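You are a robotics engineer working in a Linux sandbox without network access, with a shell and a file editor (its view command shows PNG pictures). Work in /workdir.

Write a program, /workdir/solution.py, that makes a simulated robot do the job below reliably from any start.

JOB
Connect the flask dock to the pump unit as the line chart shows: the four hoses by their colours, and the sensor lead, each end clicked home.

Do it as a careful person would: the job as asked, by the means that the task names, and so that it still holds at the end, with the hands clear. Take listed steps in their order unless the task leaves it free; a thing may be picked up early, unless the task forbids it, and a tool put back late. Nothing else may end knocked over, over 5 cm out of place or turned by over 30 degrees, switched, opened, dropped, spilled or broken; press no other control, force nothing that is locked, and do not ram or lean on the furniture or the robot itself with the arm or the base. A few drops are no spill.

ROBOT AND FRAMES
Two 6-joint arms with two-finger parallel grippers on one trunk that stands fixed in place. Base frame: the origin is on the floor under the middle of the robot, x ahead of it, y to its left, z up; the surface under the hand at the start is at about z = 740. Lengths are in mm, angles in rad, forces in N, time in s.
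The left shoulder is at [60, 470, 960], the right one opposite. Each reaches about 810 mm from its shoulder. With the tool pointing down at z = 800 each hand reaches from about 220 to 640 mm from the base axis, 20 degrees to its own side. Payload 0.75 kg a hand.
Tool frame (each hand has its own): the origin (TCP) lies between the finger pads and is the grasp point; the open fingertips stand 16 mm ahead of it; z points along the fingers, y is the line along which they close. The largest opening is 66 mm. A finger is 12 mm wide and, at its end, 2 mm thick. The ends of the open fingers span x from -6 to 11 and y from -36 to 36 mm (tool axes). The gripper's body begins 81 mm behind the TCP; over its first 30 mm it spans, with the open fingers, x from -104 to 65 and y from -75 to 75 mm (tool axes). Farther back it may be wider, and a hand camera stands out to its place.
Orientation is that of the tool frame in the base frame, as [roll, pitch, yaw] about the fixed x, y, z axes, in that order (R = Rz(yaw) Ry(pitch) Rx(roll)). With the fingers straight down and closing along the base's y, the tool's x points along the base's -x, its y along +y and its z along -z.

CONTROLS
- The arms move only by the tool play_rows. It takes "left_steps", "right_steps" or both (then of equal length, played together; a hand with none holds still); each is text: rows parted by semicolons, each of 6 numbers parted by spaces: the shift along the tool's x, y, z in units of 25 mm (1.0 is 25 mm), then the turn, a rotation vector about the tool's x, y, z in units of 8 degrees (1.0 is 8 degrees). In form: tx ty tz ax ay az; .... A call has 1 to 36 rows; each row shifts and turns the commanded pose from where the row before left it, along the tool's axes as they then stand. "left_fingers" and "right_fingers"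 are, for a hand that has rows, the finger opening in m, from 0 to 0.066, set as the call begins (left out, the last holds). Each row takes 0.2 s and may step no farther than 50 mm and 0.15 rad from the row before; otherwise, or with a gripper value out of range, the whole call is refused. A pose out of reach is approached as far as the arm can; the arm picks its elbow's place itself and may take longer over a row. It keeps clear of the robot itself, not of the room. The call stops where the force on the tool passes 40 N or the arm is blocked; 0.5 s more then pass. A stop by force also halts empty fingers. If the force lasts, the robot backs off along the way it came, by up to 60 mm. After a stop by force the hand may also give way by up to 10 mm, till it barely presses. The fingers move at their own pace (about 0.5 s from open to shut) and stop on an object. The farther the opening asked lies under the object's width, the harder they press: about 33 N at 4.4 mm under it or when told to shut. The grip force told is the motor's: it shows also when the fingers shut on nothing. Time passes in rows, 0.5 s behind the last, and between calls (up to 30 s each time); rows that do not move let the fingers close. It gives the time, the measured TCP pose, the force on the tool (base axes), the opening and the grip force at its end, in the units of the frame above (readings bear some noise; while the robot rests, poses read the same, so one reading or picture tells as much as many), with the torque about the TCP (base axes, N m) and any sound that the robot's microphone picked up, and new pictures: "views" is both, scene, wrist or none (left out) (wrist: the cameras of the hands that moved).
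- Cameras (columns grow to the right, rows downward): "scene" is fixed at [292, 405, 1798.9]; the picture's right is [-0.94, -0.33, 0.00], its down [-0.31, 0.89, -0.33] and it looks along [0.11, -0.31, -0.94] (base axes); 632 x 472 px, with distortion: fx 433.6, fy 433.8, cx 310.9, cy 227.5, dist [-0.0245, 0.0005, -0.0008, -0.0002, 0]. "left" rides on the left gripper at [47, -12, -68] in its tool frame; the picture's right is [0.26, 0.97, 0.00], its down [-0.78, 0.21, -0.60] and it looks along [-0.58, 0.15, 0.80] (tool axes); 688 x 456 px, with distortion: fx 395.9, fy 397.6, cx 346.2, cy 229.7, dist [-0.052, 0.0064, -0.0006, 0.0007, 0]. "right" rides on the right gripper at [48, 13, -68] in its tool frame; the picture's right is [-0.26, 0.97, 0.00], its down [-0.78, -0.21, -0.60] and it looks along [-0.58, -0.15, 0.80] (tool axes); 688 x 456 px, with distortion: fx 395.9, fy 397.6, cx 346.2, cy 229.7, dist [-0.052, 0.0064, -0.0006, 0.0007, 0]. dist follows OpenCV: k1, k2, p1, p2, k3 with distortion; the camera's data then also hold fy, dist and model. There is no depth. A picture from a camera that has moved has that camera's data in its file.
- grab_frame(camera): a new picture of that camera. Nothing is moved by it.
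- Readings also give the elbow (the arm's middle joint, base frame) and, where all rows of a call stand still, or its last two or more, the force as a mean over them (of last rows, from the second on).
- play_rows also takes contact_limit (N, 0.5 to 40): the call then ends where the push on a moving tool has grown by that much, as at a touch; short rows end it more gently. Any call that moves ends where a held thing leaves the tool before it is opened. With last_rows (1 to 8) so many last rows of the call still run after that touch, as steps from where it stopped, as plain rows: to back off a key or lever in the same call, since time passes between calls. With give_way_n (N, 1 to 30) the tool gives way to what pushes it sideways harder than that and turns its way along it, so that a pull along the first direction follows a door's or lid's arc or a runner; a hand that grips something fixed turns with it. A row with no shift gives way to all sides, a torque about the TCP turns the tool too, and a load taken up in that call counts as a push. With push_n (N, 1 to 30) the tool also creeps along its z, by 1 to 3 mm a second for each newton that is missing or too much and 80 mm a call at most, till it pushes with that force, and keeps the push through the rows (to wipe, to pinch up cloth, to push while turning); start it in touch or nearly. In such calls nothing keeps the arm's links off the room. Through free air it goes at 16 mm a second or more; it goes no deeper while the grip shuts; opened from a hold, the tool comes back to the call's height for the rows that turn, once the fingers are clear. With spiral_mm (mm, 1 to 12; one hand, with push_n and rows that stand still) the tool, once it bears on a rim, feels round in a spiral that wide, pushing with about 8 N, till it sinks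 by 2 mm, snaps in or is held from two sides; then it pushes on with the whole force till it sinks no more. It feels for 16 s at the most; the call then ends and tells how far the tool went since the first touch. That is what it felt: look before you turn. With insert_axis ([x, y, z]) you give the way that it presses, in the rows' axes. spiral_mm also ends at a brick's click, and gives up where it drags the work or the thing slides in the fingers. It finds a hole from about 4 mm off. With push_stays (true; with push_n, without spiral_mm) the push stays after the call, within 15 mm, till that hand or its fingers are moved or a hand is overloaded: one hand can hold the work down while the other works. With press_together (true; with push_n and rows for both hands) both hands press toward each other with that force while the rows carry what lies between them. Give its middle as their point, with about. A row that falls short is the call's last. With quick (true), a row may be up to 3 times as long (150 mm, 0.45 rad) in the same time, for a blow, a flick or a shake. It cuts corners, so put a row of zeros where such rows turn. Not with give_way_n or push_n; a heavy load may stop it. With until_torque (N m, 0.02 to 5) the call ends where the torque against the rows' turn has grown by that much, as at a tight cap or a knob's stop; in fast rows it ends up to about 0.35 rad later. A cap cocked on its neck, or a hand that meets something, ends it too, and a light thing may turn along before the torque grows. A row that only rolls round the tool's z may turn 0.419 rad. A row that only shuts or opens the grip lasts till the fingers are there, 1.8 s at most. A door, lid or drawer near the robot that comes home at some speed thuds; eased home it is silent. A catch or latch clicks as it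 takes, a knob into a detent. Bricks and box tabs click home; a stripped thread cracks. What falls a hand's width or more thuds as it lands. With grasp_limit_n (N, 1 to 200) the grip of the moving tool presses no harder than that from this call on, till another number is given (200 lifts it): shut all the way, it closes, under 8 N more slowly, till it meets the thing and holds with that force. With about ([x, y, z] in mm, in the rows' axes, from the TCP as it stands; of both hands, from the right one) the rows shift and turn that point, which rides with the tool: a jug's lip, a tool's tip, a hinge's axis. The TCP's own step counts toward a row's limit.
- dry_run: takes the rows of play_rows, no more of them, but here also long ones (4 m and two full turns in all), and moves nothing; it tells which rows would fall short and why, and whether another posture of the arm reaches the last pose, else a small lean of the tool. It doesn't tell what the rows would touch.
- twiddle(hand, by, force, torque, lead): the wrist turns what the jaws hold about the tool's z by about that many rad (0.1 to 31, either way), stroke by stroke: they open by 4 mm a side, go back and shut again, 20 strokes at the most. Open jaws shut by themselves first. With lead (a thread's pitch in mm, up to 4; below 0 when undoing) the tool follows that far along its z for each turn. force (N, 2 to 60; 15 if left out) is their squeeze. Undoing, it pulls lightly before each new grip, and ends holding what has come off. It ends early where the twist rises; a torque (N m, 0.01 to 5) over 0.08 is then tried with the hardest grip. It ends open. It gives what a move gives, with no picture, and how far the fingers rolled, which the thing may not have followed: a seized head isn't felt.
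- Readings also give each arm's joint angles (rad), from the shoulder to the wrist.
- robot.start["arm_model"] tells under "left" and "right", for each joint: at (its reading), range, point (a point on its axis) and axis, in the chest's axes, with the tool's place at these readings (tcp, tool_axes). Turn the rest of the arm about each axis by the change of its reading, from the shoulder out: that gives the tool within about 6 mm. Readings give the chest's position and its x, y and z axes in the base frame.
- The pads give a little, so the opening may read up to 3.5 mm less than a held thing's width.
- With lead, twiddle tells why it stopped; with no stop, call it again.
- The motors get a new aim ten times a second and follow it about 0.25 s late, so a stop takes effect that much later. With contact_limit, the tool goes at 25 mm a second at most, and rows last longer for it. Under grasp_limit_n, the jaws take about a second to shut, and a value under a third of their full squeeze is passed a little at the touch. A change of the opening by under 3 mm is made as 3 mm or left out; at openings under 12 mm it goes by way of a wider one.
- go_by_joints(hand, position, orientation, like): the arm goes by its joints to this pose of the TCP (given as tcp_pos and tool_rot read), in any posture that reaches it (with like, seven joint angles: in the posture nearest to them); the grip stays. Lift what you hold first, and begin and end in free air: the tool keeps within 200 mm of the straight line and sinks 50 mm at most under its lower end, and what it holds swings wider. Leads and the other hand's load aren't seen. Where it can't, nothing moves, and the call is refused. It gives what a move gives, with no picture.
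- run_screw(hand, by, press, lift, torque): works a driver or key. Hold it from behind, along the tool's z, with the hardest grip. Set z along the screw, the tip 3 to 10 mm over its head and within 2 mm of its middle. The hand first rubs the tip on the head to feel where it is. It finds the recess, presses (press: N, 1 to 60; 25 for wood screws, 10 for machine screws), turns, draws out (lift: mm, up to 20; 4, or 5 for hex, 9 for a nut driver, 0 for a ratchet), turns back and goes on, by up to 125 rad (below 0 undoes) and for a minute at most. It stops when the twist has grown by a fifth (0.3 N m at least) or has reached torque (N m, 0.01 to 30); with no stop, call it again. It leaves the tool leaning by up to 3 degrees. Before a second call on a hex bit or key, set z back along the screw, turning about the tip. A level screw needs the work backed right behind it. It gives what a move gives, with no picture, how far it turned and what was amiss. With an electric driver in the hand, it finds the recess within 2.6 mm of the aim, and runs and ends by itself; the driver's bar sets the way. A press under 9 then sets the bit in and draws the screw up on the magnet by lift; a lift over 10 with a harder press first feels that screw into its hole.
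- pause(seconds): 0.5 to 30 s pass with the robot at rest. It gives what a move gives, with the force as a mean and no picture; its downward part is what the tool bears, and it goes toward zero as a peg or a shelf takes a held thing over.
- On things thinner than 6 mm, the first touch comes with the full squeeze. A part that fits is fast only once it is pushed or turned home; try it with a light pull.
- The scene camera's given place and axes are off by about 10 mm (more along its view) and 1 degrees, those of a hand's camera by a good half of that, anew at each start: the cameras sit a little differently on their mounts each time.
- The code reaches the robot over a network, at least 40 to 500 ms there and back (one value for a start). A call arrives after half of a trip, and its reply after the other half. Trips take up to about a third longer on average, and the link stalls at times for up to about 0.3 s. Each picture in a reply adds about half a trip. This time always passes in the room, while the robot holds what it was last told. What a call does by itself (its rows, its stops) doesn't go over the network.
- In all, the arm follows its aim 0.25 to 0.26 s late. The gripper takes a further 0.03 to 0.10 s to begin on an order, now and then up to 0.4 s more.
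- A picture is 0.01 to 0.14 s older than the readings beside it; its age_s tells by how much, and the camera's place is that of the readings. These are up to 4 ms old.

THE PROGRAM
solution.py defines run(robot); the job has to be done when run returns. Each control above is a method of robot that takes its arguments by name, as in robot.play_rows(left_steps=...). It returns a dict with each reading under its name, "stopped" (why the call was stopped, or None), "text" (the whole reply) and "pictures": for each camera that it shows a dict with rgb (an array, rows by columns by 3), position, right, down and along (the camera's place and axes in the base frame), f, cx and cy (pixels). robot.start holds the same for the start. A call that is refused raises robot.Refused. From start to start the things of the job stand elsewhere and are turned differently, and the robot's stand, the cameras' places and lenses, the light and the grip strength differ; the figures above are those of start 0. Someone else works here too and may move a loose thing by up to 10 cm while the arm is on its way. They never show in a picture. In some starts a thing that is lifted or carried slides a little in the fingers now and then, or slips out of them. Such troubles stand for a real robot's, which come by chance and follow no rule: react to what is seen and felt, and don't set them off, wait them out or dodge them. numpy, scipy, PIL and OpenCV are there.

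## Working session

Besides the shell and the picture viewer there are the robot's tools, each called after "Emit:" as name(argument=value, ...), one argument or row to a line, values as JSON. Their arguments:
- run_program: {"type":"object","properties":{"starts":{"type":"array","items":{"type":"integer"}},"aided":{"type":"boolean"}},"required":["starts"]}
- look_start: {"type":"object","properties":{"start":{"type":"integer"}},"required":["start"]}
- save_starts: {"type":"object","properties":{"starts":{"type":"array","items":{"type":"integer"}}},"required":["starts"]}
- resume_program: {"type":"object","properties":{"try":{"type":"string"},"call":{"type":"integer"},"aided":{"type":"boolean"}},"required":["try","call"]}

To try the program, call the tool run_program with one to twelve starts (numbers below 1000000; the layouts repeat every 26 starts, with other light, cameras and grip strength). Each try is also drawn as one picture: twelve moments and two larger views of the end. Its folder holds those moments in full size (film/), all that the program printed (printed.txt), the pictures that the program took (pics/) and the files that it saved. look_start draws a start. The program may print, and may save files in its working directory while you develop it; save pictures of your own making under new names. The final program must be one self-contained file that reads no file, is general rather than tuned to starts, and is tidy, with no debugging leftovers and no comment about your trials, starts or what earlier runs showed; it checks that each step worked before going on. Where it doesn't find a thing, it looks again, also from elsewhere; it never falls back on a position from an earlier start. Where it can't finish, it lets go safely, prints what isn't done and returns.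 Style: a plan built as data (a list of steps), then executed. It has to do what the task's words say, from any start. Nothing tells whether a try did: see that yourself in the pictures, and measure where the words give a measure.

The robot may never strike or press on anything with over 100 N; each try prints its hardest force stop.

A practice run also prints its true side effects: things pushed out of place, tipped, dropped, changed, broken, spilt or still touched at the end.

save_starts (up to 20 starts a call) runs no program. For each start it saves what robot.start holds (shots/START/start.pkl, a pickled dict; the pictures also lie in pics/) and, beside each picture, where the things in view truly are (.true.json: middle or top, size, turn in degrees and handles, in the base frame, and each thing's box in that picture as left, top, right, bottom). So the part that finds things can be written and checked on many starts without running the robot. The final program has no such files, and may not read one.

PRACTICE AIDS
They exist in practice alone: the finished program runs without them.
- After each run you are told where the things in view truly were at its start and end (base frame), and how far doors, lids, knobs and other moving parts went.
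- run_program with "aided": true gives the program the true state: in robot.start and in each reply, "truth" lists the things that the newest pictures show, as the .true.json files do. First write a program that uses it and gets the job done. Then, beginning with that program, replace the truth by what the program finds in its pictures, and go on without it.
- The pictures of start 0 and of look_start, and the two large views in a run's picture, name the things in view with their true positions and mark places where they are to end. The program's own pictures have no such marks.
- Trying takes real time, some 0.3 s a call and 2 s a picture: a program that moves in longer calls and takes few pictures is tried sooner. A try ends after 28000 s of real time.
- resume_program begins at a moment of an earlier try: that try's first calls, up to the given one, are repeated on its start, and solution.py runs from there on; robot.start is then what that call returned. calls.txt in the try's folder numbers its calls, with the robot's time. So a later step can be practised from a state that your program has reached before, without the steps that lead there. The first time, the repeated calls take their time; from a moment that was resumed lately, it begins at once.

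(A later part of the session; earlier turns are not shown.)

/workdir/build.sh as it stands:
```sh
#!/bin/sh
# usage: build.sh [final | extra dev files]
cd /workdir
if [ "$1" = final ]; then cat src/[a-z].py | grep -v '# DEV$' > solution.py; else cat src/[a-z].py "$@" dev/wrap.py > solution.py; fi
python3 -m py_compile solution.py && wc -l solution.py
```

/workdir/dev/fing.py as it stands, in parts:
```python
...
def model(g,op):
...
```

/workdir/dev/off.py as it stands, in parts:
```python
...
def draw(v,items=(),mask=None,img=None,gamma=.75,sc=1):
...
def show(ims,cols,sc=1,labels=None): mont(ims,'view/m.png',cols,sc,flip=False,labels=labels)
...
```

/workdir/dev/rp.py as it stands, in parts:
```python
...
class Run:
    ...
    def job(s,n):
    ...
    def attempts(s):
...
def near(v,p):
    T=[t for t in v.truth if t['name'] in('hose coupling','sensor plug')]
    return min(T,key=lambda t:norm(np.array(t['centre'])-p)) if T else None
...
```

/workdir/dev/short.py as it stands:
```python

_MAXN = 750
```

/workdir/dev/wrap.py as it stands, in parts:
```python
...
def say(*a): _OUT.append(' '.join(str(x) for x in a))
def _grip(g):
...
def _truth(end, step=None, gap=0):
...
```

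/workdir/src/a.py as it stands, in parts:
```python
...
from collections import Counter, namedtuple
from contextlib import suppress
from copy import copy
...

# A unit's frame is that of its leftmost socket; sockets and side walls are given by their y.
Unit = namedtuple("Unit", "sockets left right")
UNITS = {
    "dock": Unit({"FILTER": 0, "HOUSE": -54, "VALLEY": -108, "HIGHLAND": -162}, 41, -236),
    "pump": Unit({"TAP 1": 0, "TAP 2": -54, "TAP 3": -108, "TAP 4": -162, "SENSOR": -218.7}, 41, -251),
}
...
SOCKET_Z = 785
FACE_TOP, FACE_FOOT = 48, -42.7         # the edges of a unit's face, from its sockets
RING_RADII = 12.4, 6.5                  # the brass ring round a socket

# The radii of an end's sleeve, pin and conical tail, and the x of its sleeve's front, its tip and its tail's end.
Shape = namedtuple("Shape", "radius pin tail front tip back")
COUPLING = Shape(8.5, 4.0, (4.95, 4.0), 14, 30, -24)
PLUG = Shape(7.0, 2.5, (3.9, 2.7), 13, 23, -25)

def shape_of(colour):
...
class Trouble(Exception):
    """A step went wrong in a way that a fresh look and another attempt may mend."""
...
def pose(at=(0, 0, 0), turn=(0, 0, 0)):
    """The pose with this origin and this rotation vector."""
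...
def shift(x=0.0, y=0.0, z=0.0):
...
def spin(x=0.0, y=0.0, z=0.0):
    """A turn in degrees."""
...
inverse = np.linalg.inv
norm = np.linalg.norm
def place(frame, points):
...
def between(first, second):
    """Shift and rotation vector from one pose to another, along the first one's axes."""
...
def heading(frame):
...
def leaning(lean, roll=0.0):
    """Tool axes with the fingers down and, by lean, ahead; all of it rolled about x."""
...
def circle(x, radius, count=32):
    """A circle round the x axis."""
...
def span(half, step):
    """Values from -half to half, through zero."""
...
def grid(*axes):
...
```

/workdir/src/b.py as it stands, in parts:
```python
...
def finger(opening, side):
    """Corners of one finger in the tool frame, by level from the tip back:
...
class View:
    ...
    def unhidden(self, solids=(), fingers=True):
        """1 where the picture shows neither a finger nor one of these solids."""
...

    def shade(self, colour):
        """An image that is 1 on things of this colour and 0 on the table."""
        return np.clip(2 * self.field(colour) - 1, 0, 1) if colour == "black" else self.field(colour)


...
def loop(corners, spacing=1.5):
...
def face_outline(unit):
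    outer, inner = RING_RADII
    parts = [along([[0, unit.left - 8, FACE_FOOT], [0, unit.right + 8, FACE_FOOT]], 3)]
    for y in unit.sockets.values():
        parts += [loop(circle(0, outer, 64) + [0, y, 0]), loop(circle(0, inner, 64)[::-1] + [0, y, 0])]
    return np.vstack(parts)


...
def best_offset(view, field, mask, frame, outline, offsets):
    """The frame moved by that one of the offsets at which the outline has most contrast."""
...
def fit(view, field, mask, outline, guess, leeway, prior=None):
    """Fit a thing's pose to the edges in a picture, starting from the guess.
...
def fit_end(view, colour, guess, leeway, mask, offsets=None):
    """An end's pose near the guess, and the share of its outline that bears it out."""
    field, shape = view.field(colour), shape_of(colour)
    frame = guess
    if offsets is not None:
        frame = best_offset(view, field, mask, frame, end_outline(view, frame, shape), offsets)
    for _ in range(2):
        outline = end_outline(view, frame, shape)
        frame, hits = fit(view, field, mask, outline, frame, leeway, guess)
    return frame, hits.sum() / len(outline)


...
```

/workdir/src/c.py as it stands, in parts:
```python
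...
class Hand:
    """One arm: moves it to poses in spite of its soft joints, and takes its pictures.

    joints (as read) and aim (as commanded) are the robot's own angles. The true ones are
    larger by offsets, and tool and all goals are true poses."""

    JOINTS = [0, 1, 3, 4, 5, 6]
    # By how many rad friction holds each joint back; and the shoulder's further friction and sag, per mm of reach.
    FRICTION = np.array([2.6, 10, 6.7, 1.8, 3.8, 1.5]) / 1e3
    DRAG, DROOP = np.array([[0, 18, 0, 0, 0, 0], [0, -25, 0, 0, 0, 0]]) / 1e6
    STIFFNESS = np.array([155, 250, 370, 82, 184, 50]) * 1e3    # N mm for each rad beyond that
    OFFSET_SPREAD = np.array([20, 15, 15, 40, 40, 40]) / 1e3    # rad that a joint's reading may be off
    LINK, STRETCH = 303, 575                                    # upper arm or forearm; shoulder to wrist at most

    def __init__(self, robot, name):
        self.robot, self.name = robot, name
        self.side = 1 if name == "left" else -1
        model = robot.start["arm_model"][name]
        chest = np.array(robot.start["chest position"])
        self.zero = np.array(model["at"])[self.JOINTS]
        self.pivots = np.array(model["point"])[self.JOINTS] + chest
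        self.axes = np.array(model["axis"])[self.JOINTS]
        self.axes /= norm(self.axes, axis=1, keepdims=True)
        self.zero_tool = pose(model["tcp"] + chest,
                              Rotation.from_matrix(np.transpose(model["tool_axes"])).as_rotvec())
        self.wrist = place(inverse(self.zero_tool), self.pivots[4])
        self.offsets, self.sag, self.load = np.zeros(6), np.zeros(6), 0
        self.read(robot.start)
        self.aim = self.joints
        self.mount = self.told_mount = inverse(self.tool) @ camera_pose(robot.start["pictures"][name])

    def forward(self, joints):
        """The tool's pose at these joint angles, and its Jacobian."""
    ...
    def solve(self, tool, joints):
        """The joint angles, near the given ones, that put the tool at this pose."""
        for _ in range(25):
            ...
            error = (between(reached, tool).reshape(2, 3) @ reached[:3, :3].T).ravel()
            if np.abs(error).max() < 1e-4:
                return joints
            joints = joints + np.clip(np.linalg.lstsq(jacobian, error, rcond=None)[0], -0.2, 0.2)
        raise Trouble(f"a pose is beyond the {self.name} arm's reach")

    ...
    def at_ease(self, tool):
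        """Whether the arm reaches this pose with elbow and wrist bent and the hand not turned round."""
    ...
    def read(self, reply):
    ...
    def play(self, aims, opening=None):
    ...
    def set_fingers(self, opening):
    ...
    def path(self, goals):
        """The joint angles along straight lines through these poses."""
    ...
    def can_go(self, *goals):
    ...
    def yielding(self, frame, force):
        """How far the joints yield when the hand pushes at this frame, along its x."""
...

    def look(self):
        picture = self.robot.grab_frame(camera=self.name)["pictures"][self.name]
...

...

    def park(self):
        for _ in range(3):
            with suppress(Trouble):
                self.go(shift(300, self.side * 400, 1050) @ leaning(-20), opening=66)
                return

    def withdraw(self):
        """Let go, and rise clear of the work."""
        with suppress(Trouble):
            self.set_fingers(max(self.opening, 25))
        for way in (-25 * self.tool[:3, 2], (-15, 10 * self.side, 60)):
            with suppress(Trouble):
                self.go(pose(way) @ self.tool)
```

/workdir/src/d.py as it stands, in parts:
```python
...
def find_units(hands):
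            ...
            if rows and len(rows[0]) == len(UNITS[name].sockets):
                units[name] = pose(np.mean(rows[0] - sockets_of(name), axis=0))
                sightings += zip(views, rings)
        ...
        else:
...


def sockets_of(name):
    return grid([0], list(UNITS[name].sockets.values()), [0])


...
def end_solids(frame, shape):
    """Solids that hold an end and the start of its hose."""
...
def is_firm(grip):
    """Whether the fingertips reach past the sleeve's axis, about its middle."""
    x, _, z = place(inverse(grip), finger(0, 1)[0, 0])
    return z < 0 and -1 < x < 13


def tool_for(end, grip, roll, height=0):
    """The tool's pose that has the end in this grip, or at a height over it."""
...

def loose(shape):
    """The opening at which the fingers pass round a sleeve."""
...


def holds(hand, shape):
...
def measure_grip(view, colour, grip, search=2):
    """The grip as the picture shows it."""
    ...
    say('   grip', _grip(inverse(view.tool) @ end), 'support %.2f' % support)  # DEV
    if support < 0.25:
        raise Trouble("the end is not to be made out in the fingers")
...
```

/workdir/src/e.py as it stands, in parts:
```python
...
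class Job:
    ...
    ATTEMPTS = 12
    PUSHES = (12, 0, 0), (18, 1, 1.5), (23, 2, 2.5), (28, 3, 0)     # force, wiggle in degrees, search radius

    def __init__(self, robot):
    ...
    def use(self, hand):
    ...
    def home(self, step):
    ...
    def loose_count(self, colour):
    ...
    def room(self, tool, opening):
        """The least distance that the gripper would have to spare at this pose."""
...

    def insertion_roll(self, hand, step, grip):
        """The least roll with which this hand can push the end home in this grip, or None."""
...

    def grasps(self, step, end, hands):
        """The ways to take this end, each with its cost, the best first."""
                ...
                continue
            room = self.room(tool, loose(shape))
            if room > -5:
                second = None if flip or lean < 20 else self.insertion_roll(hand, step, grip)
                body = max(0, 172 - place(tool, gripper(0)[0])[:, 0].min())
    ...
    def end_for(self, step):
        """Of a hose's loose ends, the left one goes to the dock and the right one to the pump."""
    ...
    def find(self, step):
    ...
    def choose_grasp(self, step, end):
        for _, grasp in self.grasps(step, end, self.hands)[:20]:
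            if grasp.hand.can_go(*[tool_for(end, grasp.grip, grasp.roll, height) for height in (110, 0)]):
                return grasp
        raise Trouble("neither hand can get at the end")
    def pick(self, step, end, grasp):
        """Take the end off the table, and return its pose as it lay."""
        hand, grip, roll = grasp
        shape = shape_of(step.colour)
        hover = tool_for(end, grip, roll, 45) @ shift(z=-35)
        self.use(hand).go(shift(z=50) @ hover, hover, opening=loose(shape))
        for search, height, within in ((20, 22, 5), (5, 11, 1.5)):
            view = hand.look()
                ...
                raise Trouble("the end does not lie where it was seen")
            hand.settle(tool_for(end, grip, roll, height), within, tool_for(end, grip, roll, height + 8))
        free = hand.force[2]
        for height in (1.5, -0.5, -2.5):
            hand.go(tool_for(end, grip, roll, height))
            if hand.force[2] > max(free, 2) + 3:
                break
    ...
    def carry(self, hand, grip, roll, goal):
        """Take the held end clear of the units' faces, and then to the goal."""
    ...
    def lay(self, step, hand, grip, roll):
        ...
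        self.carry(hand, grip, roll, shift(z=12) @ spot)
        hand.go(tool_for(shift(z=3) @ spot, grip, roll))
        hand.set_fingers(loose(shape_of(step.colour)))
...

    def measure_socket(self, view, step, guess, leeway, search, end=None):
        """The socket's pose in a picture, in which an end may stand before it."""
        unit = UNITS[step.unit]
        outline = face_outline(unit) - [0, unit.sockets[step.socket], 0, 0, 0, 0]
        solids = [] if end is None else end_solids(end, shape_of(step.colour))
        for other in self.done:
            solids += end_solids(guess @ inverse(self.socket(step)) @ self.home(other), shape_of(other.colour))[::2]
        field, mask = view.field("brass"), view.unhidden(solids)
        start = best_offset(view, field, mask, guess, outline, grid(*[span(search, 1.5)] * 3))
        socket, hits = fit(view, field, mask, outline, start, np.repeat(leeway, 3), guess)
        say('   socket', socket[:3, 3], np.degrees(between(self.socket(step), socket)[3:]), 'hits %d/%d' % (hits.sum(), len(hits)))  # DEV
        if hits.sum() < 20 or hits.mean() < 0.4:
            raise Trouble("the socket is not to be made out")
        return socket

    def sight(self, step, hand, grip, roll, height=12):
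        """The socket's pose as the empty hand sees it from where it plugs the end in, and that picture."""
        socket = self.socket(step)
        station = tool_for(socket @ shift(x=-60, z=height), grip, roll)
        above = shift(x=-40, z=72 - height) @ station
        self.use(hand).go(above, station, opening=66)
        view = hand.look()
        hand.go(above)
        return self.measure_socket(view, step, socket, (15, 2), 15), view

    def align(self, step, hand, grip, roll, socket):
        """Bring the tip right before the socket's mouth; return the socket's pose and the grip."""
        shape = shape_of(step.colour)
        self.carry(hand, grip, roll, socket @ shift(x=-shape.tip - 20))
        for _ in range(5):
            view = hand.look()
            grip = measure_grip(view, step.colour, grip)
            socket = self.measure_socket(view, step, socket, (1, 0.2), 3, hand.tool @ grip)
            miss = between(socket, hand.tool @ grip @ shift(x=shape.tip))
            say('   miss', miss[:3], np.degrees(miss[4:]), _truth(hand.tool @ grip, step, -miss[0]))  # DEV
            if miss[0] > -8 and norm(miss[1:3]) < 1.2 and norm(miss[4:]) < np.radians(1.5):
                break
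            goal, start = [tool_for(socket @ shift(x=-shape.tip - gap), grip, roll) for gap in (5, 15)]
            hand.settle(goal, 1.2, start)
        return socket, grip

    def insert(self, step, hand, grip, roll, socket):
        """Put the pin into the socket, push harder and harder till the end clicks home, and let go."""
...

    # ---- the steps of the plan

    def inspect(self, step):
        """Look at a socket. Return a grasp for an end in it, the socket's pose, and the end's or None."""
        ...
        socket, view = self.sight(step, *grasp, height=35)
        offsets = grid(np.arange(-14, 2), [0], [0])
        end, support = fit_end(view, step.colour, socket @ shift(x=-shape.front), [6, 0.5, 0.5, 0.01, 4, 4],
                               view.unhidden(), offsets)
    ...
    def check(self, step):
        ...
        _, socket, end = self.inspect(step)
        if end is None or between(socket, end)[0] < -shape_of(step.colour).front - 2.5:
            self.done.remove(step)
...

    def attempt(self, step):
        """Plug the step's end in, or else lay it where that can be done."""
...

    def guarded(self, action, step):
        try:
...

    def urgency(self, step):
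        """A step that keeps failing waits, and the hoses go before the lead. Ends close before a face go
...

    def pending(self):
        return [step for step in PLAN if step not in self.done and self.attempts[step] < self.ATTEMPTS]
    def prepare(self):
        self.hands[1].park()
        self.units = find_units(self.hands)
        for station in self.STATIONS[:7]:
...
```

View /workdir/view/m.png

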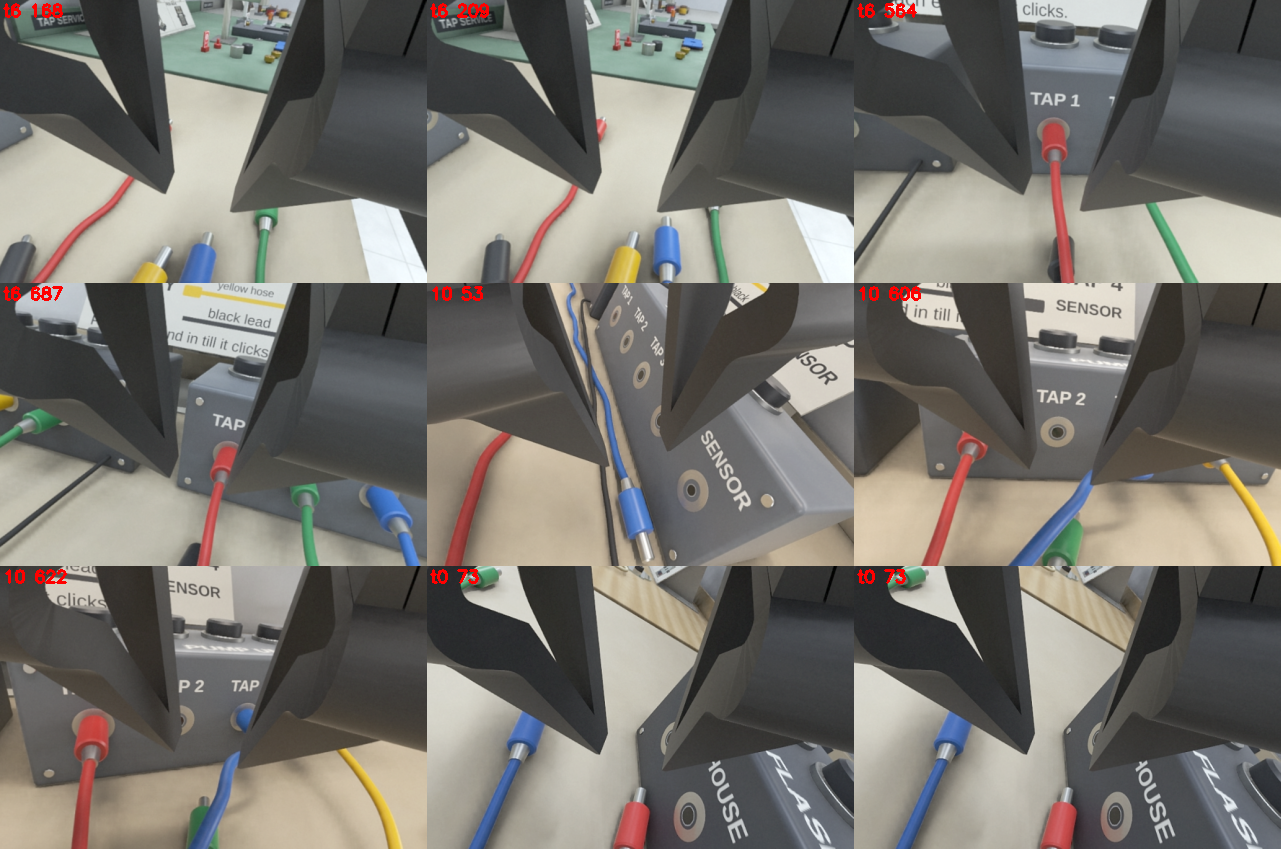

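```bash
cd /workdir; grep -c "" src/*.py; grep -n "def press\|EASE" src/c.py; awk '/checkpoint 48/{p=1} /checkpoint 65/{p=0} p' runs/023_start0/out.txt | grep -v "  ends" | cut -c1-170 | head -24; ./sc 023_start0 65 | head -22; ./sc 023_start10 48; ./sc 023_start10 61 | head -20;  ./sc 023_start10 93 | head -20; sed -n 3,6p runs/024_start10/calls.txt
```

```text
src/a.py:117
src/b.py:282
src/c.py:198
src/d.py:134
src/e.py:383
141:    def press(self, *goals, load=0, opening=None):
145:        path = np.vstack([path[:-1], path[-1] + np.outer(self.EASE, path[-2] - path[-1])])
163:    EASE = (0, 0)
   checkpoint 48
49 use/park r t89 [ 305.  -401.9 1045.2] F [ 1  1 -3] op 66.1  
50 survey/look_from l t91 [ 301.9  234.3 1039.2] F [-6  4 -2] op 66.1  
51 PIC l look_from/look
52 dry l every row is in reach
53 sight l t100 [429.  251.6 899.7] F [-4  1  0] op 66.1  
54 sight l t101 [465.1 230.4 840.2] F [-4  3  2] op 66.1  
TROUBLE the left hand fell short
56 withdraw l t103 [455.9 234.7 864. ] F [ 5 -4 -2] op 66.1  
57 withdraw l t104 [439.5 244.2 923.8] F [ 0 -1 -4] op 66.1  
STEP red dock HOUSE
   checkpoint 57
58 survey/look_from l t112 [ 301.4  232.2 1037.5] F [-4  2 -2] op 66.1  
59 PIC l look_from/look
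60 dry l every row is in reach
61 sight l t120 [427.1 250.5 900.5] F [-4  2  1] op 66.1  
62 sight l t122 [464.  230.3 840.7] F [-5  3  2] op 66.1  
TROUBLE the left hand fell short
64 withdraw l t123 [455.7 233.9 864.4] F [ 5 -3 -2] op 66.1  
65 withdraw l t125 [440.2 244.2 924.7] F [ 0  0 -4] op 66.1  
STEP red dock HOUSE
 checkpoint 65
69 sight l t137 [494.9 253.6 809.9] F [-5 3 2] op 66.1 
71 sight l t139 [456.8 253.5 871.2] F [ 5 -4 -1] op 66.1 
 socket [559.8 251.7 786.5] [ 0.1 -1.6 0.5] hits 222/240
 grasp left roll -28 at [ 2.9 0. 16.6] lean 22.0 yaw 0.0 corner 6.4 -0.3
72 pick l t144 [499.6 258.3 830.5] F [ 2 -1 2] op 25.0 
 hover [546.8 256.6 751.5] 71 pitch -0 support 0.52 TRUE [548, 263, 748] tilt 90
74 pick/settle l t146 [527.1 259.5 783.8] F [-5 3 2] op 25.0 
 hover [549. 258.1 748.6] 72 pitch 1 support 0.98 TRUE [548, 263, 748] tilt 90
76 pick/settle l t148 [536.7 260.5 770.7] F [-6 5 2] op 25.0 
77 pick/settle l t150 [537. 261.5 771.6] F [-5 3 2] op 25.0 
78 pick l t151 [540.6 260.1 764.5] F [-12 3 6] op 24.1 
79 pick/set_fingers l t153 [541.3 259.6 764.3] F [-8 4 6] op 15.5 
80 l t154 [527.7 263.2 786.6] F [ 5 -4 -4] op 15.5 
 grip at [ 2.5 -0.1 19.3] lean 20.5 yaw 0.6 corner 5.2 2.0 support 0.74
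 insertion roll None
82 dry l left hand would fall short: row 11, 12 (row 11: joint 6 at its end (1 is at the shoulder); short by 7.0 mm and
83 dry l left hand would fall short: row 11, 12, 13 (row 11: joint 6 at its end (1 is at the shoulder); short by 4.0 mm
84 dry l left hand would fall short: row 11, 12 (row 11: joint 6 at its end (1 is at the shoulder); short by 6.0 mm and
85 dry l left hand would fall short: row 11, 12 (row 11: joint 6 at its end (1 is at the shoulder); short by 4.0 mm and
86 dry l left hand would fall short: row 11, 12, 13, 14 (row 11: joint 6 at its end (1 is at the shoulder); short by 7.
87 dry l left hand would fall short: row 10, 11, 12, 13 (row 10: joint 6 at its end (1 is at the shoulder); short by 4.
 checkpoint 48
 grasp right roll 35 at [ 1. 0. 16.4] lean -180.0 yaw -0.0 corner -4.0 -2.9
52 pick r t95 [ 442.7 -189.2 821.3] F [0 1 1] op 24.6 
 hover [ 489.4 -169.5 747.3] -87 pitch -1 support 1.00 TRUE [492, -178, 748] tilt 90
54 pick/settle r t97 [ 474.3 -188.1 777.7] F [-5 -4 2] op 24.6 
 hover [ 488.9 -170.3 747.3] -88 pitch -0 support 0.97 TRUE [492, -178, 748] tilt 90
56 pick/settle r t99 [ 479.3 -191.6 766.6] F [-4 -3 3] op 24.6 
57 pick r t100 [ 486.2 -189.6 761.4] F [-7 -4 7] op 24.4 
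58 pick/set_fingers r t102 [ 489.2 -188.6 763.4] F [-3 -1 8] op 0.0 
TROUBLE the fingers shut to 0.0 mm, which is not the sleeve
59 withdraw/set_fingers r t103 [ 488.7 -189.3 761.2] F [-1 -1 7] op 24.3 
60 withdraw r t104 [ 472.1 -188.4 782.8] F [ 5 4 -4] op 25.0 
61 withdraw r t106 [ 455.4 -195.1 843.2] F [ 4 3 -2] op 25.0 
STEP blue dock FILTER
 checkpoint 61
 grasp left roll 0 at [ 1.2 0. 12.4] lean -158.0 yaw -0.0 corner -6.4 -4.8
76 pick l t141 [484.5 432.9 833.6] F [2 0 3] op 25.2 
 hover [473. 413.2 748.6] 91 pitch -0 support 0.89 TRUE [482, 416, 749] tilt 90
78 pick/settle l t143 [486.5 414.8 780. ] F [2 2 2] op 25.1 
 hover [473.5 413.1 748.7] 91 pitch -0 support 1.00 TRUE [482, 416, 749] tilt 90
80 pick/settle l t145 [483.6 415.3 770. ] F [2 0 2] op 25.2 
81 pick/settle l t146 [487.3 417.9 772.7] F [-3 -1 3] op 25.2 
82 pick/settle l t148 [482.5 417.9 769.2] F [ 1 -1 1] op 25.2 
83 pick l t149 [485.1 418.7 759.9] F [-4 0 2] op 25.2 
84 pick l t151 [485.2 418.1 758.7] F [-6 0 4] op 25.4 
85 pick l t152 [485.7 417.9 758.6] F [-8 2 8] op 25.7 
86 pick/set_fingers l t154 [485.9 417.8 758.8] F [-7 2 12] op 15.5 
87 l t155 [485.3 417.9 789. ] F [ 6 0 -4] op 15.5 
 grip at [ 1.5 -0. 12.6] lean -158.5 yaw 0.1 corner -6.6 -4.6 support 0.67
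 insertion roll None
 lay at [395.2 398.5 748.5] 90
90 lay/carry l t158 [409.5 403.5 772.3] F [2 1 3] op 15.5 
91 lay l t160 [408.3 402.2 763.2] F [3 1 2] op 15.5 
92 lay/set_fingers l t161 [408.1 402.2 763.1] F [2 1 2] op 25.5 
 checkpoint 93
 grasp right roll 42 at [-0.2 0. 18. ] lean 169.0 yaw -0.0 corner -2.5 -1.8
98 pick r t177 [ 440.9 -189.6 809.1] F [1 2 3] op 24.6 
 hover [ 498.9 -175.2 746.5] -88 pitch -1 support 1.00 TRUE [501, -183, 749] tilt 90
100 pick/settle r t179 [ 475.8 -196.3 770.9] F [-4 -4 2] op 24.6 
 hover [ 498.5 -175.6 746.9] -88 pitch -1 support 0.99 TRUE [501, -183, 749] tilt 90
102 pick/settle r t181 [ 482.6 -197.7 760.3] F [-4 -3 2] op 24.6 
103 pick/settle r t182 [ 484.6 -197. 760.6] F [-5 -4 3] op 24.6 
104 pick/settle r t184 [ 484.7 -195.4 761.8] F [-4 -4 2] op 24.6 
105 pick r t185 [ 488.9 -197.1 757.1] F [-13 -8 9] op 24.3 
106 pick/set_fingers r t187 [ 489.2 -196.7 756.7] F [-13 -6 8] op 13.8 
107 r t188 [ 471.2 -197.7 776.4] F [ 5 3 -5] op 13.7 
 grip at [-0.7 0.1 22.4] lean 169.3 yaw 0.1 corner -2.8 2.6 support 0.75
 insertion roll None
 lay at [ 376.5 -102.6 748.5] -90
110 lay/carry r t192 [ 368.2 -120.1 770.5] F [-2 -5 2] op 13.7 
111 lay r t194 [ 368.2 -120.7 761.6] F [-2 -5 2] op 13.7 
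112 lay/set_fingers r t195 [ 368.1 -120.4 761.6] F [-2 -4 1] op 24.6 
113 lay r t197 [ 324.3 -119.8 810. ] F [ 3 5 -4] op 24.6 
STEP red dock HOUSE
3 7.2 s go_by_joints
4 8.5 s play_rows
5 13.5 s play_rows
6 14.8 s play_rows
```

```bash
cd /workdir && python3 - <<'EOF'
import sys;sys.path.insert(0,'dev')
from rp import *
R=Run('023_start0');np.set_printoptions(precision=2)
for n in (50,53,54):
    l=R.L[n];print(n,l['r']['left_joint angles'],l['r']['left_tool_rot']);print(np.array([r.split() for r in l['kw']['left_steps'].split(';')],float)[::3])
print(R.L[54]['r']['text'][-400:])
m=R.L[0]['r']['arm_model']['left'];print(m['range'])
J=R.job(48);print(J.hands[0].offsets,J.units['dock'][:3,3],J.ends['red'][0][:3,3],J.ends['red'][1][:3,3])
EOF
```

```text
50 [0.649, 0.113, 0.0, 1.541, 0.215, 1.777, 0.663] [3.133, -0.359, -3.138]
[[-0.1   0.01  0.08  0.14 -0.01  0.06]
 [-0.02 -1.15  0.06 -0.03 -0.02 -0.01]
 [-0.01 -1.14  0.05 -0.02 -0.02 -0.01]]
53 [0.524, 0.148, 0.0, 1.993, 0.038, 0.625, 3.065] [3.138, -0.373, -0.574]
[[ 0.23  0.26 -0.27  0.15 -0.06  0.01]
 [-0.23 -0.01  0.12  0.23 -0.   -0.6 ]
 [-0.22 -0.05  0.12  0.23 -0.   -0.6 ]
 [-0.21 -0.1   0.13  0.23 -0.   -0.6 ]
 [-0.18 -0.13  0.14  0.23 -0.   -0.6 ]
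 [-0.14 -0.16  0.15  0.23 -0.   -0.6 ]
 [-0.02 -0.12  0.2   0.22  0.   -0.56]
 [-0.05 -0.18  0.19  0.23 -0.   -0.6 ]
 [-0.01 -0.17  0.2   0.23 -0.   -0.6 ]
 [ 0.03 -0.15  0.21  0.23 -0.   -0.6 ]
 [ 0.06 -0.11  0.23  0.23 -0.   -0.6 ]
 [ 0.09 -0.07  0.24  0.24  0.   -0.6 ]]
54 [0.522, 0.377, 0.0, 1.885, 0.058, 0.503, 3.04] [3.133, -0.377, -0.576]
[[ 0.28 -0.05  0.96 -0.03  0.04 -0.04]
 [ 0.    0.    0.    0.    0.   -0.  ]]
: [-3.14, -0.332, -3.119]
right_ft_force: [1.0, 0.7, -3.7]
right_moment: [0.01, -0.16, -0.02]
right_opening: 66.1
right_grip_force: 0.2
right_joint angles: [0.222, -0.133, 0.0, 1.808, 0.065, 1.792, 0.202]
right_elbow: [78.9, -466.0, 1265.1]
left joints allow a turn about the tool's z of: [6.109, 0.0]
chest position: [-0.0, 0.1, 959.9]
chest axes: [[1.0, 0.0, 0.0], [0.0, 1.0, 0.0], [0.0, 0.0, 1.0]]
[[-3.05433, 3.05433], [-1.81514, 1.22173], [0.0, 0.0], [0.03491, 3.10669], [-3.05433, 3.05433], [-1.8326, 2.19911], [-3.05433, 3.05433]]
[ 0.   -0.01  0.    0.01 -0.01 -0.  ] [561.74 306.26 785.  ] [ 356.13 -296.68  745.55] [547.84 258.59 747.79]
```

```bash
cd /workdir && cat > dev/ed.py <<'EOF'
def sub(f,a,b):
    f='/workdir/src/'+f+'.py';s=open(f).read(); assert s.count(a)==1,(f,a,s.count(a)); open(f,'w').write(s.replace(a,b))
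def cut(f,a,b,new):
    f='/workdir/src/'+f+'.py';s=open(f).read(); i=s.index(a); j=s.index(b,i) if b else len(s); open(f,'w').write(s[:i]+new+s[j:])
EOF
python3 - <<'EOF'
import sys;sys.path.insert(0,'dev')
from ed import *
cut('a','FACE_TOP, FACE_FOOT','\n# The radii','''FACE_TOP, FACE_FOOT = 48, -45           # the edges of a unit's face, from its sockets
RING_X, RING_RADII = -2.5, (12.4, 6.5)  # the brass ring that stands out round a socket
''')
sub('a','PLUG = Shape(7.0, 2.5, (3.9, 2.7), 13, 23, -25)','PLUG = Shape(7.0, 2.5, (4.0, 2.8), 13.8, 23.8, -24)')
sub('b','''        parts += [loop(circle(0, outer, 64) + [0, y, 0]), loop(circle(0, inner, 64)[::-1] + [0, y, 0])]''',
'''        parts += [loop(circle(RING_X, outer, 64) + [0, y, 0]), loop(circle(RING_X, inner, 64)[::-1] + [0, y, 0])]''')
sub('b','''    def shade(self, colour):''','''    def clear_of_others(self, colour):
        """1 where the picture shows no hose of another colour."""
        others = np.max([self.field(other) for other in HOSE_COLOURS if other != colour], axis=0)
        return cv2.erode(np.float32(others < 0.6), np.ones((5, 5), np.uint8))

    def shade(self, colour):''')
sub('a','''
# A unit's frame''','''HOSE_COLOURS = "red", "green", "blue", "yellow"

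# A unit's frame''')
sub('b','''    field, shape = view.field(colour), shape_of(colour)
    frame = guess''','''    field, shape, frame = view.field(colour), shape_of(colour), guess
    mask = mask * view.clear_of_others(colour)''')
sub('b','''    return frame, hits.sum() / len(outline)''','''    return frame, 2 * hits.sum() / (len(outline) + len(hits))''')
sub('b','''and the share of its outline that bears it out."""''','''and the share of its outline that bears it out; hidden parts count half."""''')
sub('d','''def sockets_of(name):
    return grid([0], list''','''def rings_of(name):
    return grid([RING_X], list''')
s=open('src/d.py').read().replace('sockets_of','rings_of');open('src/d.py','w').write(s)
sub('d','''    """Whether the fingertips reach past the sleeve's axis, about its middle."""
    x, _, z = place(inverse(grip), finger(0, 1)[0, 0])
    return z < 0 and -1 < x < 13''','''    """Whether the tip points away from the camera and the fingers reach past the sleeve's axis, about its middle."""
    x, _, z = place(inverse(grip), finger(0, 1)[0, 0])
    return grip[0, 0] < 0 and z < 0 and -1 < x < 12''')
sub('d','''def loose(shape):''','''def hover_for(end, grip, roll):
    """The tool's pose from which its camera sees the end before taking it."""
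    return tool_for(end, grip, roll) @ shift(x=6, z=-75)


def loose(shape):''')
sub('d','support < 0.25','support < 0.3')

sub('c','[0, -25, 0, 0, 0, 0]]) / 1e6','[0, -50, -10, 0, 0, 0]]) / 1e6')
sub('c',"    # By how many rad friction holds each joint back; and the shoulder's further friction and sag, per mm of reach.\n",
"    # By how many rad friction holds each joint back; then further friction and sag for each mm of reach.\n")
sub('c','''    LINK, STRETCH =''','''    EASE = [0.6, 0.35, 0.2, 0.1, 0.04, 0]                       # the shares of a last row that are left
    LINK, STRETCH =''')
sub('c','''        self.pivots = np''','''        self.low, self.high = np.array(model["range"])[self.JOINTS].T
        self.pivots = np''')
sub('c','''            if np.abs(error).max() < 1e-4:
                return joints
''','''            if np.abs(error).max() < 1e-4 and (self.low < joints).all() and (joints < self.high).all():
                return joints
''')
cut('c','    def press(self','    def look(self','''    def stepped(self, aims):
        """These aims, with as many between as keep every row short enough."""
        steps = [self.aim]
        for aim in aims:
            way = between(self.forward(steps[-1])[0], self.forward(aim)[0])
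            count = int(max(norm(way[:3]) / 45, norm(way[3:]) / 0.13)) + 1
            steps += list(np.linspace(steps[-1], aim, count + 1)[1:])
        return steps[1:]

    def press(self, *goals, load=0, opening=None, ease=EASE):
        """Aim at these poses, each joint ahead by what its friction and the load take.
        Returns by how much each joint that was to move has missed its angle."""
        path = self.path(goals)
        path = np.vstack([path[:-1], path[-1] + np.outer(ease, path[-2] - path[-1])])
        lead, sense, mark, aims = self.aim - self.joints - self.load, np.zeros(6), path[0], []
        for joints in path[1:]:
            moves = np.abs(joints - mark) > 0.001
            sense, mark = np.where(moves, np.sign(joints - mark), sense), np.where(moves, joints, mark)
            reach = norm((self.forward(joints)[0][:3, 3] - self.pivots[1])[:2])
            lead = np.where(sense, sense * (self.FRICTION + self.DRAG * reach) + self.DROOP * reach + self.sag, lead)
            aims += [start + lead + load for start in ([joints] if aims else path[:2])]
        aims, self.load = self.stepped(aims), load
        for first in range(0, len(aims), 36):
            self.play(aims[first:first + 36], opening)
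            if self.stopped:
                raise Trouble(f"the {self.name} hand {self.stopped}")
        return np.abs(sense) * (path[-1] - self.joints)

    def go(self, *goals, opening=None, ease=(0, 0)):
        """Move through these poses in free air, and learn from the miss how far the joints sag."""
        misses = self.press(*goals, opening=opening, ease=ease)
        if norm(self.tool[:3, 3] - goals[-1][:3, 3]) > 20:
            raise Trouble(f"the {self.name} hand fell short")
        self.sag = self.sag + 0.5 * np.clip(misses, -0.02, 0.02)

    def settle(self, goal, within):
        for _ in range(4):
            self.go(goal, ease=self.EASE)
            if norm(self.tool[:3, 3] - goal[:3, 3]) < within:
                return

    def reset_aim(self):
        """Command the pose that the arm has, so that its aim is known exactly."""
        joints, tool = self.joints, self.forward(self.joints)[0]
        with suppress(self.robot.Refused):
            self.read(self.robot.go_by_joints(
                hand=self.name, position=tool[:3, 3].tolist(), like=np.insert(joints, 2, 0).tolist(),
                orientation=Rotation.from_matrix(tool[:3, :3]).as_euler("xyz").tolist()))
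            self.aim, self.sag, self.load = joints, np.zeros(6), 0

''')
cut('c','    def park',None,'''    def park(self):
        for _ in range(3):
            with suppress(Trouble):
                self.go(shift(300, self.side * 400, 1050) @ leaning(-20), opening=66)
                return
            self.reset_aim()

    def withdraw(self):
        """Let go, and rise clear of the work."""
        with suppress(Trouble):
            self.set_fingers(max(self.opening, 25))
        for way in (-25 * self.tool[:3, 2], (-15, 10 * self.side, 60)):
            with suppress(Trouble):
                self.go(pose(way) @ self.tool)
        self.reset_aim()
''')

sub('e','''    PUSHES = (12, 0, 0), (18, 1, 1.5), (23, 2, 2.5), (28, 3, 0)     # force, wiggle in degrees, search radius
''','''    PUSHES = (1.2, 12, 0), (1.8, 18, 1), (2.4, 23, 2), (1.2, 28, 3)     # search radius, force, wiggle in degrees
''')
cut('e','    def insertion_roll','    def grasps','''    def insertion_roll(self, hand, step, grip, near=0):
        """The least roll with which this hand can push the end home in this grip, or None."""
        if is_firm(grip):
            for roll in sorted(span(36, 6), key=lambda roll: abs(roll - near)):
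                tool = tool_for(self.home(step), grip, roll)
                if hand.at_ease(tool) and self.room(tool, loose(shape_of(step.colour))) > 1:
                    return roll
        return None

''')
sub('e','''            room = self.room(tool, loose(shape))
            if room > -5:
                second = None if flip or lean < 20 else self.insertion_roll(hand, step, grip)''','''            room = min(self.room(each, loose(shape)) for each in (tool, hover_for(end, grip, roll)))
            if room > -5:
                second = None if lean < 20 else self.insertion_roll(hand, step, grip)''')
sub('e','''            if grasp.hand.can_go(*[tool_for(end, grasp.grip, grasp.roll, height) for height in (110, 0)]):
''','''            hand, grip, roll = grasp
            if hand.can_go(shift(z=50) @ hover_for(end, grip, roll), tool_for(end, grip, roll)):
''')
sub('e','''        hover = tool_for(end, grip, roll, 45) @ shift(z=-35)
''','''        hover = hover_for(end, grip, roll)
''')
sub('e','((20, 22, 5), (5, 11, 1.5))','((20, 22, 6), (5, 11, 1.6))')
sub('e','''            hand.settle(tool_for(end, grip, roll, height), within, tool_for(end, grip, roll, height + 8))
''','''            hand.settle(tool_for(end, grip, roll, height), within)
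''')
sub('e','''            hand.go(tool_for(end, grip, roll, height))
            if hand.force''','''            hand.press(tool_for(end, grip, roll, height))
            if hand.force''')
sub('e','''        hand.go(tool_for(shift(z=3) @ spot, grip, roll))''','''        hand.press(tool_for(shift(z=3) @ spot, grip, roll))''')
cut('e','    def measure_socket','    # ---- the steps of the plan','''    def measure_socket(self, view, step, guess, leeway, search, end=None):
        """The socket's pose in a picture, in which an end may stand before it; None if it is not made out."""
        unit = UNITS[step.unit]
        outline = face_outline(unit) - [0, unit.sockets[step.socket], 0, 0, 0, 0]
        solids = [] if end is None else end_solids(end, shape_of(step.colour))
        for other in self.done:
            solids += end_solids(guess @ inverse(self.socket(step)) @ self.home(other), shape_of(other.colour))[::2]
        field, mask = view.field("brass"), view.unhidden(solids) * view.clear_of_others("yellow")
        start = best_offset(view, field, mask, guess, outline, grid(*[span(half, 1.5) for half in search]))
        socket, hits = fit(view, field, mask, outline, start, leeway, guess)
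        say('   socket', socket[:3, 3], np.degrees(between(self.socket(step), socket)[3:]), 'hits %d/%d' % (hits.sum(), len(hits)))  # DEV
        return socket if hits.sum() > 20 and hits.mean() > 0.4 else None

    def sight(self, step, hand, grip, roll, height=12):
        """The socket's pose as the empty hand sees it from where it plugs the end in, and that picture."""
        station = tool_for(self.socket(step) @ shift(x=-62, z=height), grip, roll)
        above = shift(x=-40, z=72 - height) @ station
        self.use(hand).go(above, station, opening=66)
        view = hand.look()
        hand.go(above)
        socket = self.measure_socket(view, step, self.socket(step), [15, 15, 15, 2, 2, 2], (15, 15, 15))
        if socket is None:
            raise Trouble("the socket is not to be made out")
        return socket, view

    def align(self, step, hand, grip, roll, sighted):
        """Bring the tip right before the socket's mouth; return the grip, the roll and the socket's pose."""
        shape, socket = shape_of(step.colour), sighted
        for _ in range(5):
            view = hand.look()
            grip = measure_grip(view, step.colour, grip)
            roll = self.insertion_roll(hand, step, grip, roll)
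            if roll is None:
                raise Trouble("the end has slid in the fingers")
            seen = self.measure_socket(view, step, sighted, [0.02, 1, 1, 0.01, 0.01, 0.01], (0, 3, 3), hand.tool @ grip)
            socket = socket if seen is None else seen
            miss = between(socket, hand.tool @ grip @ shift(x=shape.tip))
            say('   miss', miss[:3], np.degrees(miss[4:]), _truth(hand.tool @ grip, step, -miss[0]))  # DEV
            if miss[0] > -6 and norm(miss[1:3]) < 1.2 and norm(miss[4:]) < np.radians(1.5):
                break
            hand.settle(tool_for(socket @ shift(x=-shape.tip - 4), grip, roll), 1.2)
        return grip, roll, socket

    def insert(self, step, hand, grip, roll, socket):
        """Feel for the hole and push harder and harder; let go if the end clicks home, else draw it back."""
        shape = shape_of(step.colour)

        def tool_with_tip(at, pitch=0, yaw=0):
            return tool_for(socket @ pose(at) @ spin(y=pitch, z=yaw) @ shift(x=-shape.tip), grip, roll)

        def tip():
            return place(inverse(socket) @ hand.tool @ grip, [shape.tip, 0, 0])

        def search(radius):
            depth = max(tip()[0], 0) + 2
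            points = [*circle(depth, radius, 8), (depth, 0, 0)]
            hand.press(*map(tool_with_tip, points), load=hand.yielding(socket, 4))
            tell('searched')  # DEV

        def push(force, wiggle):
            turns = [*circle(0, wiggle, 4)[:, 1:], (0, 0)]
            with suppress(Trouble):
                hand.press(*[tool_with_tip(tip() + [4, 0, 0], *turn) for turn in turns],
                           load=hand.yielding(socket, force), ease=(0, 0))
            tell('pushed %d' % force)  # DEV

        def tell(what):  # DEV
            m = between(socket, hand.tool @ grip @ shift(x=shape.tip))  # DEV
            say('   ', what, m[:3], np.degrees(m[3:]), _truth(hand.tool @ grip, step, 0))  # DEV

        self.begun.add(step)
        if tip()[0] < 0:
            hand.press(tool_with_tip((0, 0, 0)), tool_with_tip((6, 0, 0)))
            tell('entered')  # DEV
        for radius, force, wiggle in self.PUSHES:
            if tip()[0] < 3:
                search(radius)
            if tip()[0] > 3 or norm(tip()[1:]) < 2:
                push(force, wiggle)
            if "snap" in hand.heard or hand.stopped:
                break
        if "snap" not in hand.heard:
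            hand.press(tool_with_tip((-20, 0, 0)))
            return
        self.done.append(step)
        push(min(force + 2, 25), 0)
        hand.press(tool_with_tip(tip() - [1.5, 0, 0]))
        tell('relaxed')  # DEV
        hand.set_fingers(loose(shape))
        hand.go(tool_for(socket @ shift(x=-shape.front - 3), grip, roll, 25),
                tool_for(socket @ shift(x=-70), grip, roll, 90))

    def plug_in(self, step, hand, grip, roll, sighted):
        self.carry(hand, grip, roll, sighted @ shift(x=-shape_of(step.colour).tip - 20))
        for _ in range(2):
            grip, roll, socket = self.align(step, hand, grip, roll, sighted)
            self.insert(step, hand, grip, roll, socket)
            if step in self.done:
                return
        raise Trouble("the end did not click home")

''')
sub('e','[6, 0.5, 0.5, 0.01, 4, 4]','[6, 0.2, 0.2, 0.01, 4, 4]')
sub('e','offsets = grid(np.arange(-14, 2), [0], [0])','offsets = grid(np.arange(-16, 1), [0], [0])')
sub('e','.front - 2.5:','.front - 3.8:')
cut('e','    def attempt(self','    def guarded','''    def push_further(self, step):
        """If the end sticks in its socket, take it there and push it home. Returns whether it stuck there."""
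        grasp, socket, end = self.inspect(step)
        if end is None:
            return False
        hand, grip, roll = grasp
        self.pick(step, end, grasp)
        with self.holding(step, grasp):
            self.insert(step, hand, measure_grip(hand.look(), step.colour, grip, 4), roll, socket)
        return True

    def attempt(self, step):
        """Plug the step's end in, or else lay it where that can be done."""
        if step in self.begun and self.push_further(step):
            return
        end = self.find(step)
        hand, grip, roll = grasp = self.choose_grasp(step, end)
        say('   grasp', hand.name, 'roll', roll, _grip(grip))  # DEV
        second = self.insertion_roll(hand, step, grip)
        socket = None if second is None else self.sight(step, hand, grip, second)[0]
        end = self.pick(step, end, grasp)
        with self.holding(step, grasp):
            hand.go(tool_for(end, grip, roll, 30))
            grip = measure_grip(hand.look(), step.colour, grip, 4)
            second = self.insertion_roll(hand, step, grip)
            say('   insertion roll', second)  # DEV
            if socket is not None and second is not None:
                self.plug_in(step, hand, grip, second, socket)

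    @contextmanager
    def holding(self, step, grasp):
        """Whatever comes of it, an end that is not plugged in is laid down again."""
        try:
            yield
        finally:
            if step not in self.done and holds(grasp.hand, shape_of(step.colour)):
                self.lay(step, *grasp)

''')
sub('a','import suppress','import contextmanager, suppress')
cut('e','    def urgency','    def pending','''    def covers(self, step):
        """How many loose ends of other steps would come to lie under this step's hose."""
        ends = [self.end_for(other) for other in self.pending() if other != step]
        places = [place(inverse(self.socket(step)), end[:3, 3]) for end in ends if end is not None]
        return sum(x > -170 and abs(y) < (45 if x < -60 else 85) for x, y, _ in places)

    def urgency(self, step):
        """A step that keeps failing waits, and so does the lead. Ends close before a face go first, and no
        hose is laid over a loose end. Else what is begun is finished, or that end is taken which pushes
        its hose least."""
        end, unit = self.end_for(step), UNITS[step.unit]
        rank = self.attempts[step] // 4, step.colour == "black"
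        if end is None:
            return rank, np.inf
        x, y, _ = place(inverse(self.units[step.unit]), end[:3, 3])
        gap = min(-x, 50) if unit.right - 40 < y < unit.left + 40 else 50
        inward = (y - unit.sockets[step.socket]) * (1 if step.unit == "dock" else -1)
        return rank, gap, self.covers(step), not self.attempts[step], self.loose_count(step.colour) > 1, inward

''')
sub('e','''        self.hands[1].park()
        self.units''','''        for hand in self.hands:
            hand.reset_aim()
        self.hands[1].park()
        self.units''')
EOF
./build.sh dev/short.py; cat > dev/t19.py <<'EOF'
from rp import *
# hover fits with the occlusion mask
for run,ns in (('023_start6',(168,209,564,687)),('023_start10',(606,622))):
    R=Run(run)
    for n in ns:
        v=R.view(n);st=[s for s,a,b in R.attempts() if a<n<=b][0]
        t=min([t for t in v.truth if t['name']==('sensor plug' if st.colour=='black' else 'hose coupling')],key=lambda t:norm(np.array(t['centre'])-(v.tool@shift(18,0,89))[:3,3]))
        h=float(re.search(r'\] (-?\d+) pitch',[l for l in R.lines[[i for i,l in enumerate(R.lines) if l.startswith(f'{n} PIC')][0]:] if 'hover' in l][0])[1])
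        e,s=fit_end(v,st.colour,pose(t['centre'])@spin(z=h),[5,5,4,.01,3,6],v.unhidden(),grid(span(20,1.5),span(20,1.5),span(4,2)))
        print(run,n,st.colour,e[:3,3],round(heading(e)),round(s,2),t['centre'])
v=R.view(606);show([draw(v,mask=v.clear_of_others('green')),draw(v,mask=v.clear_of_others('yellow'))],2,.8)
EOF
python3 dev/t19.py
```

```text
1250 solution.py
023_start6 168 blue [302.5 -32.6 747.1] -87 0.65 [297.0, -37.0, 750.0]
023_start6 209 yellow [325.6  -8.8 748.9] -92 0.64 [321.0, -15.0, 749.0]
023_start6 564 black [430.1 145.6 750.8] -9 0.45 [429.0, 140.0, 753.0]
023_start6 687 black [438.5 154.4 752.5] -9 0.37 [437.0, 149.0, 751.0]
023_start10 606 green [439.3  -8.5 749.4] -20 0.65 [445.0, -12.0, 750.0]
023_start10 622 green [437.7  -8.9 750.1] -21 0.49 [445.0, -12.0, 750.0]
```

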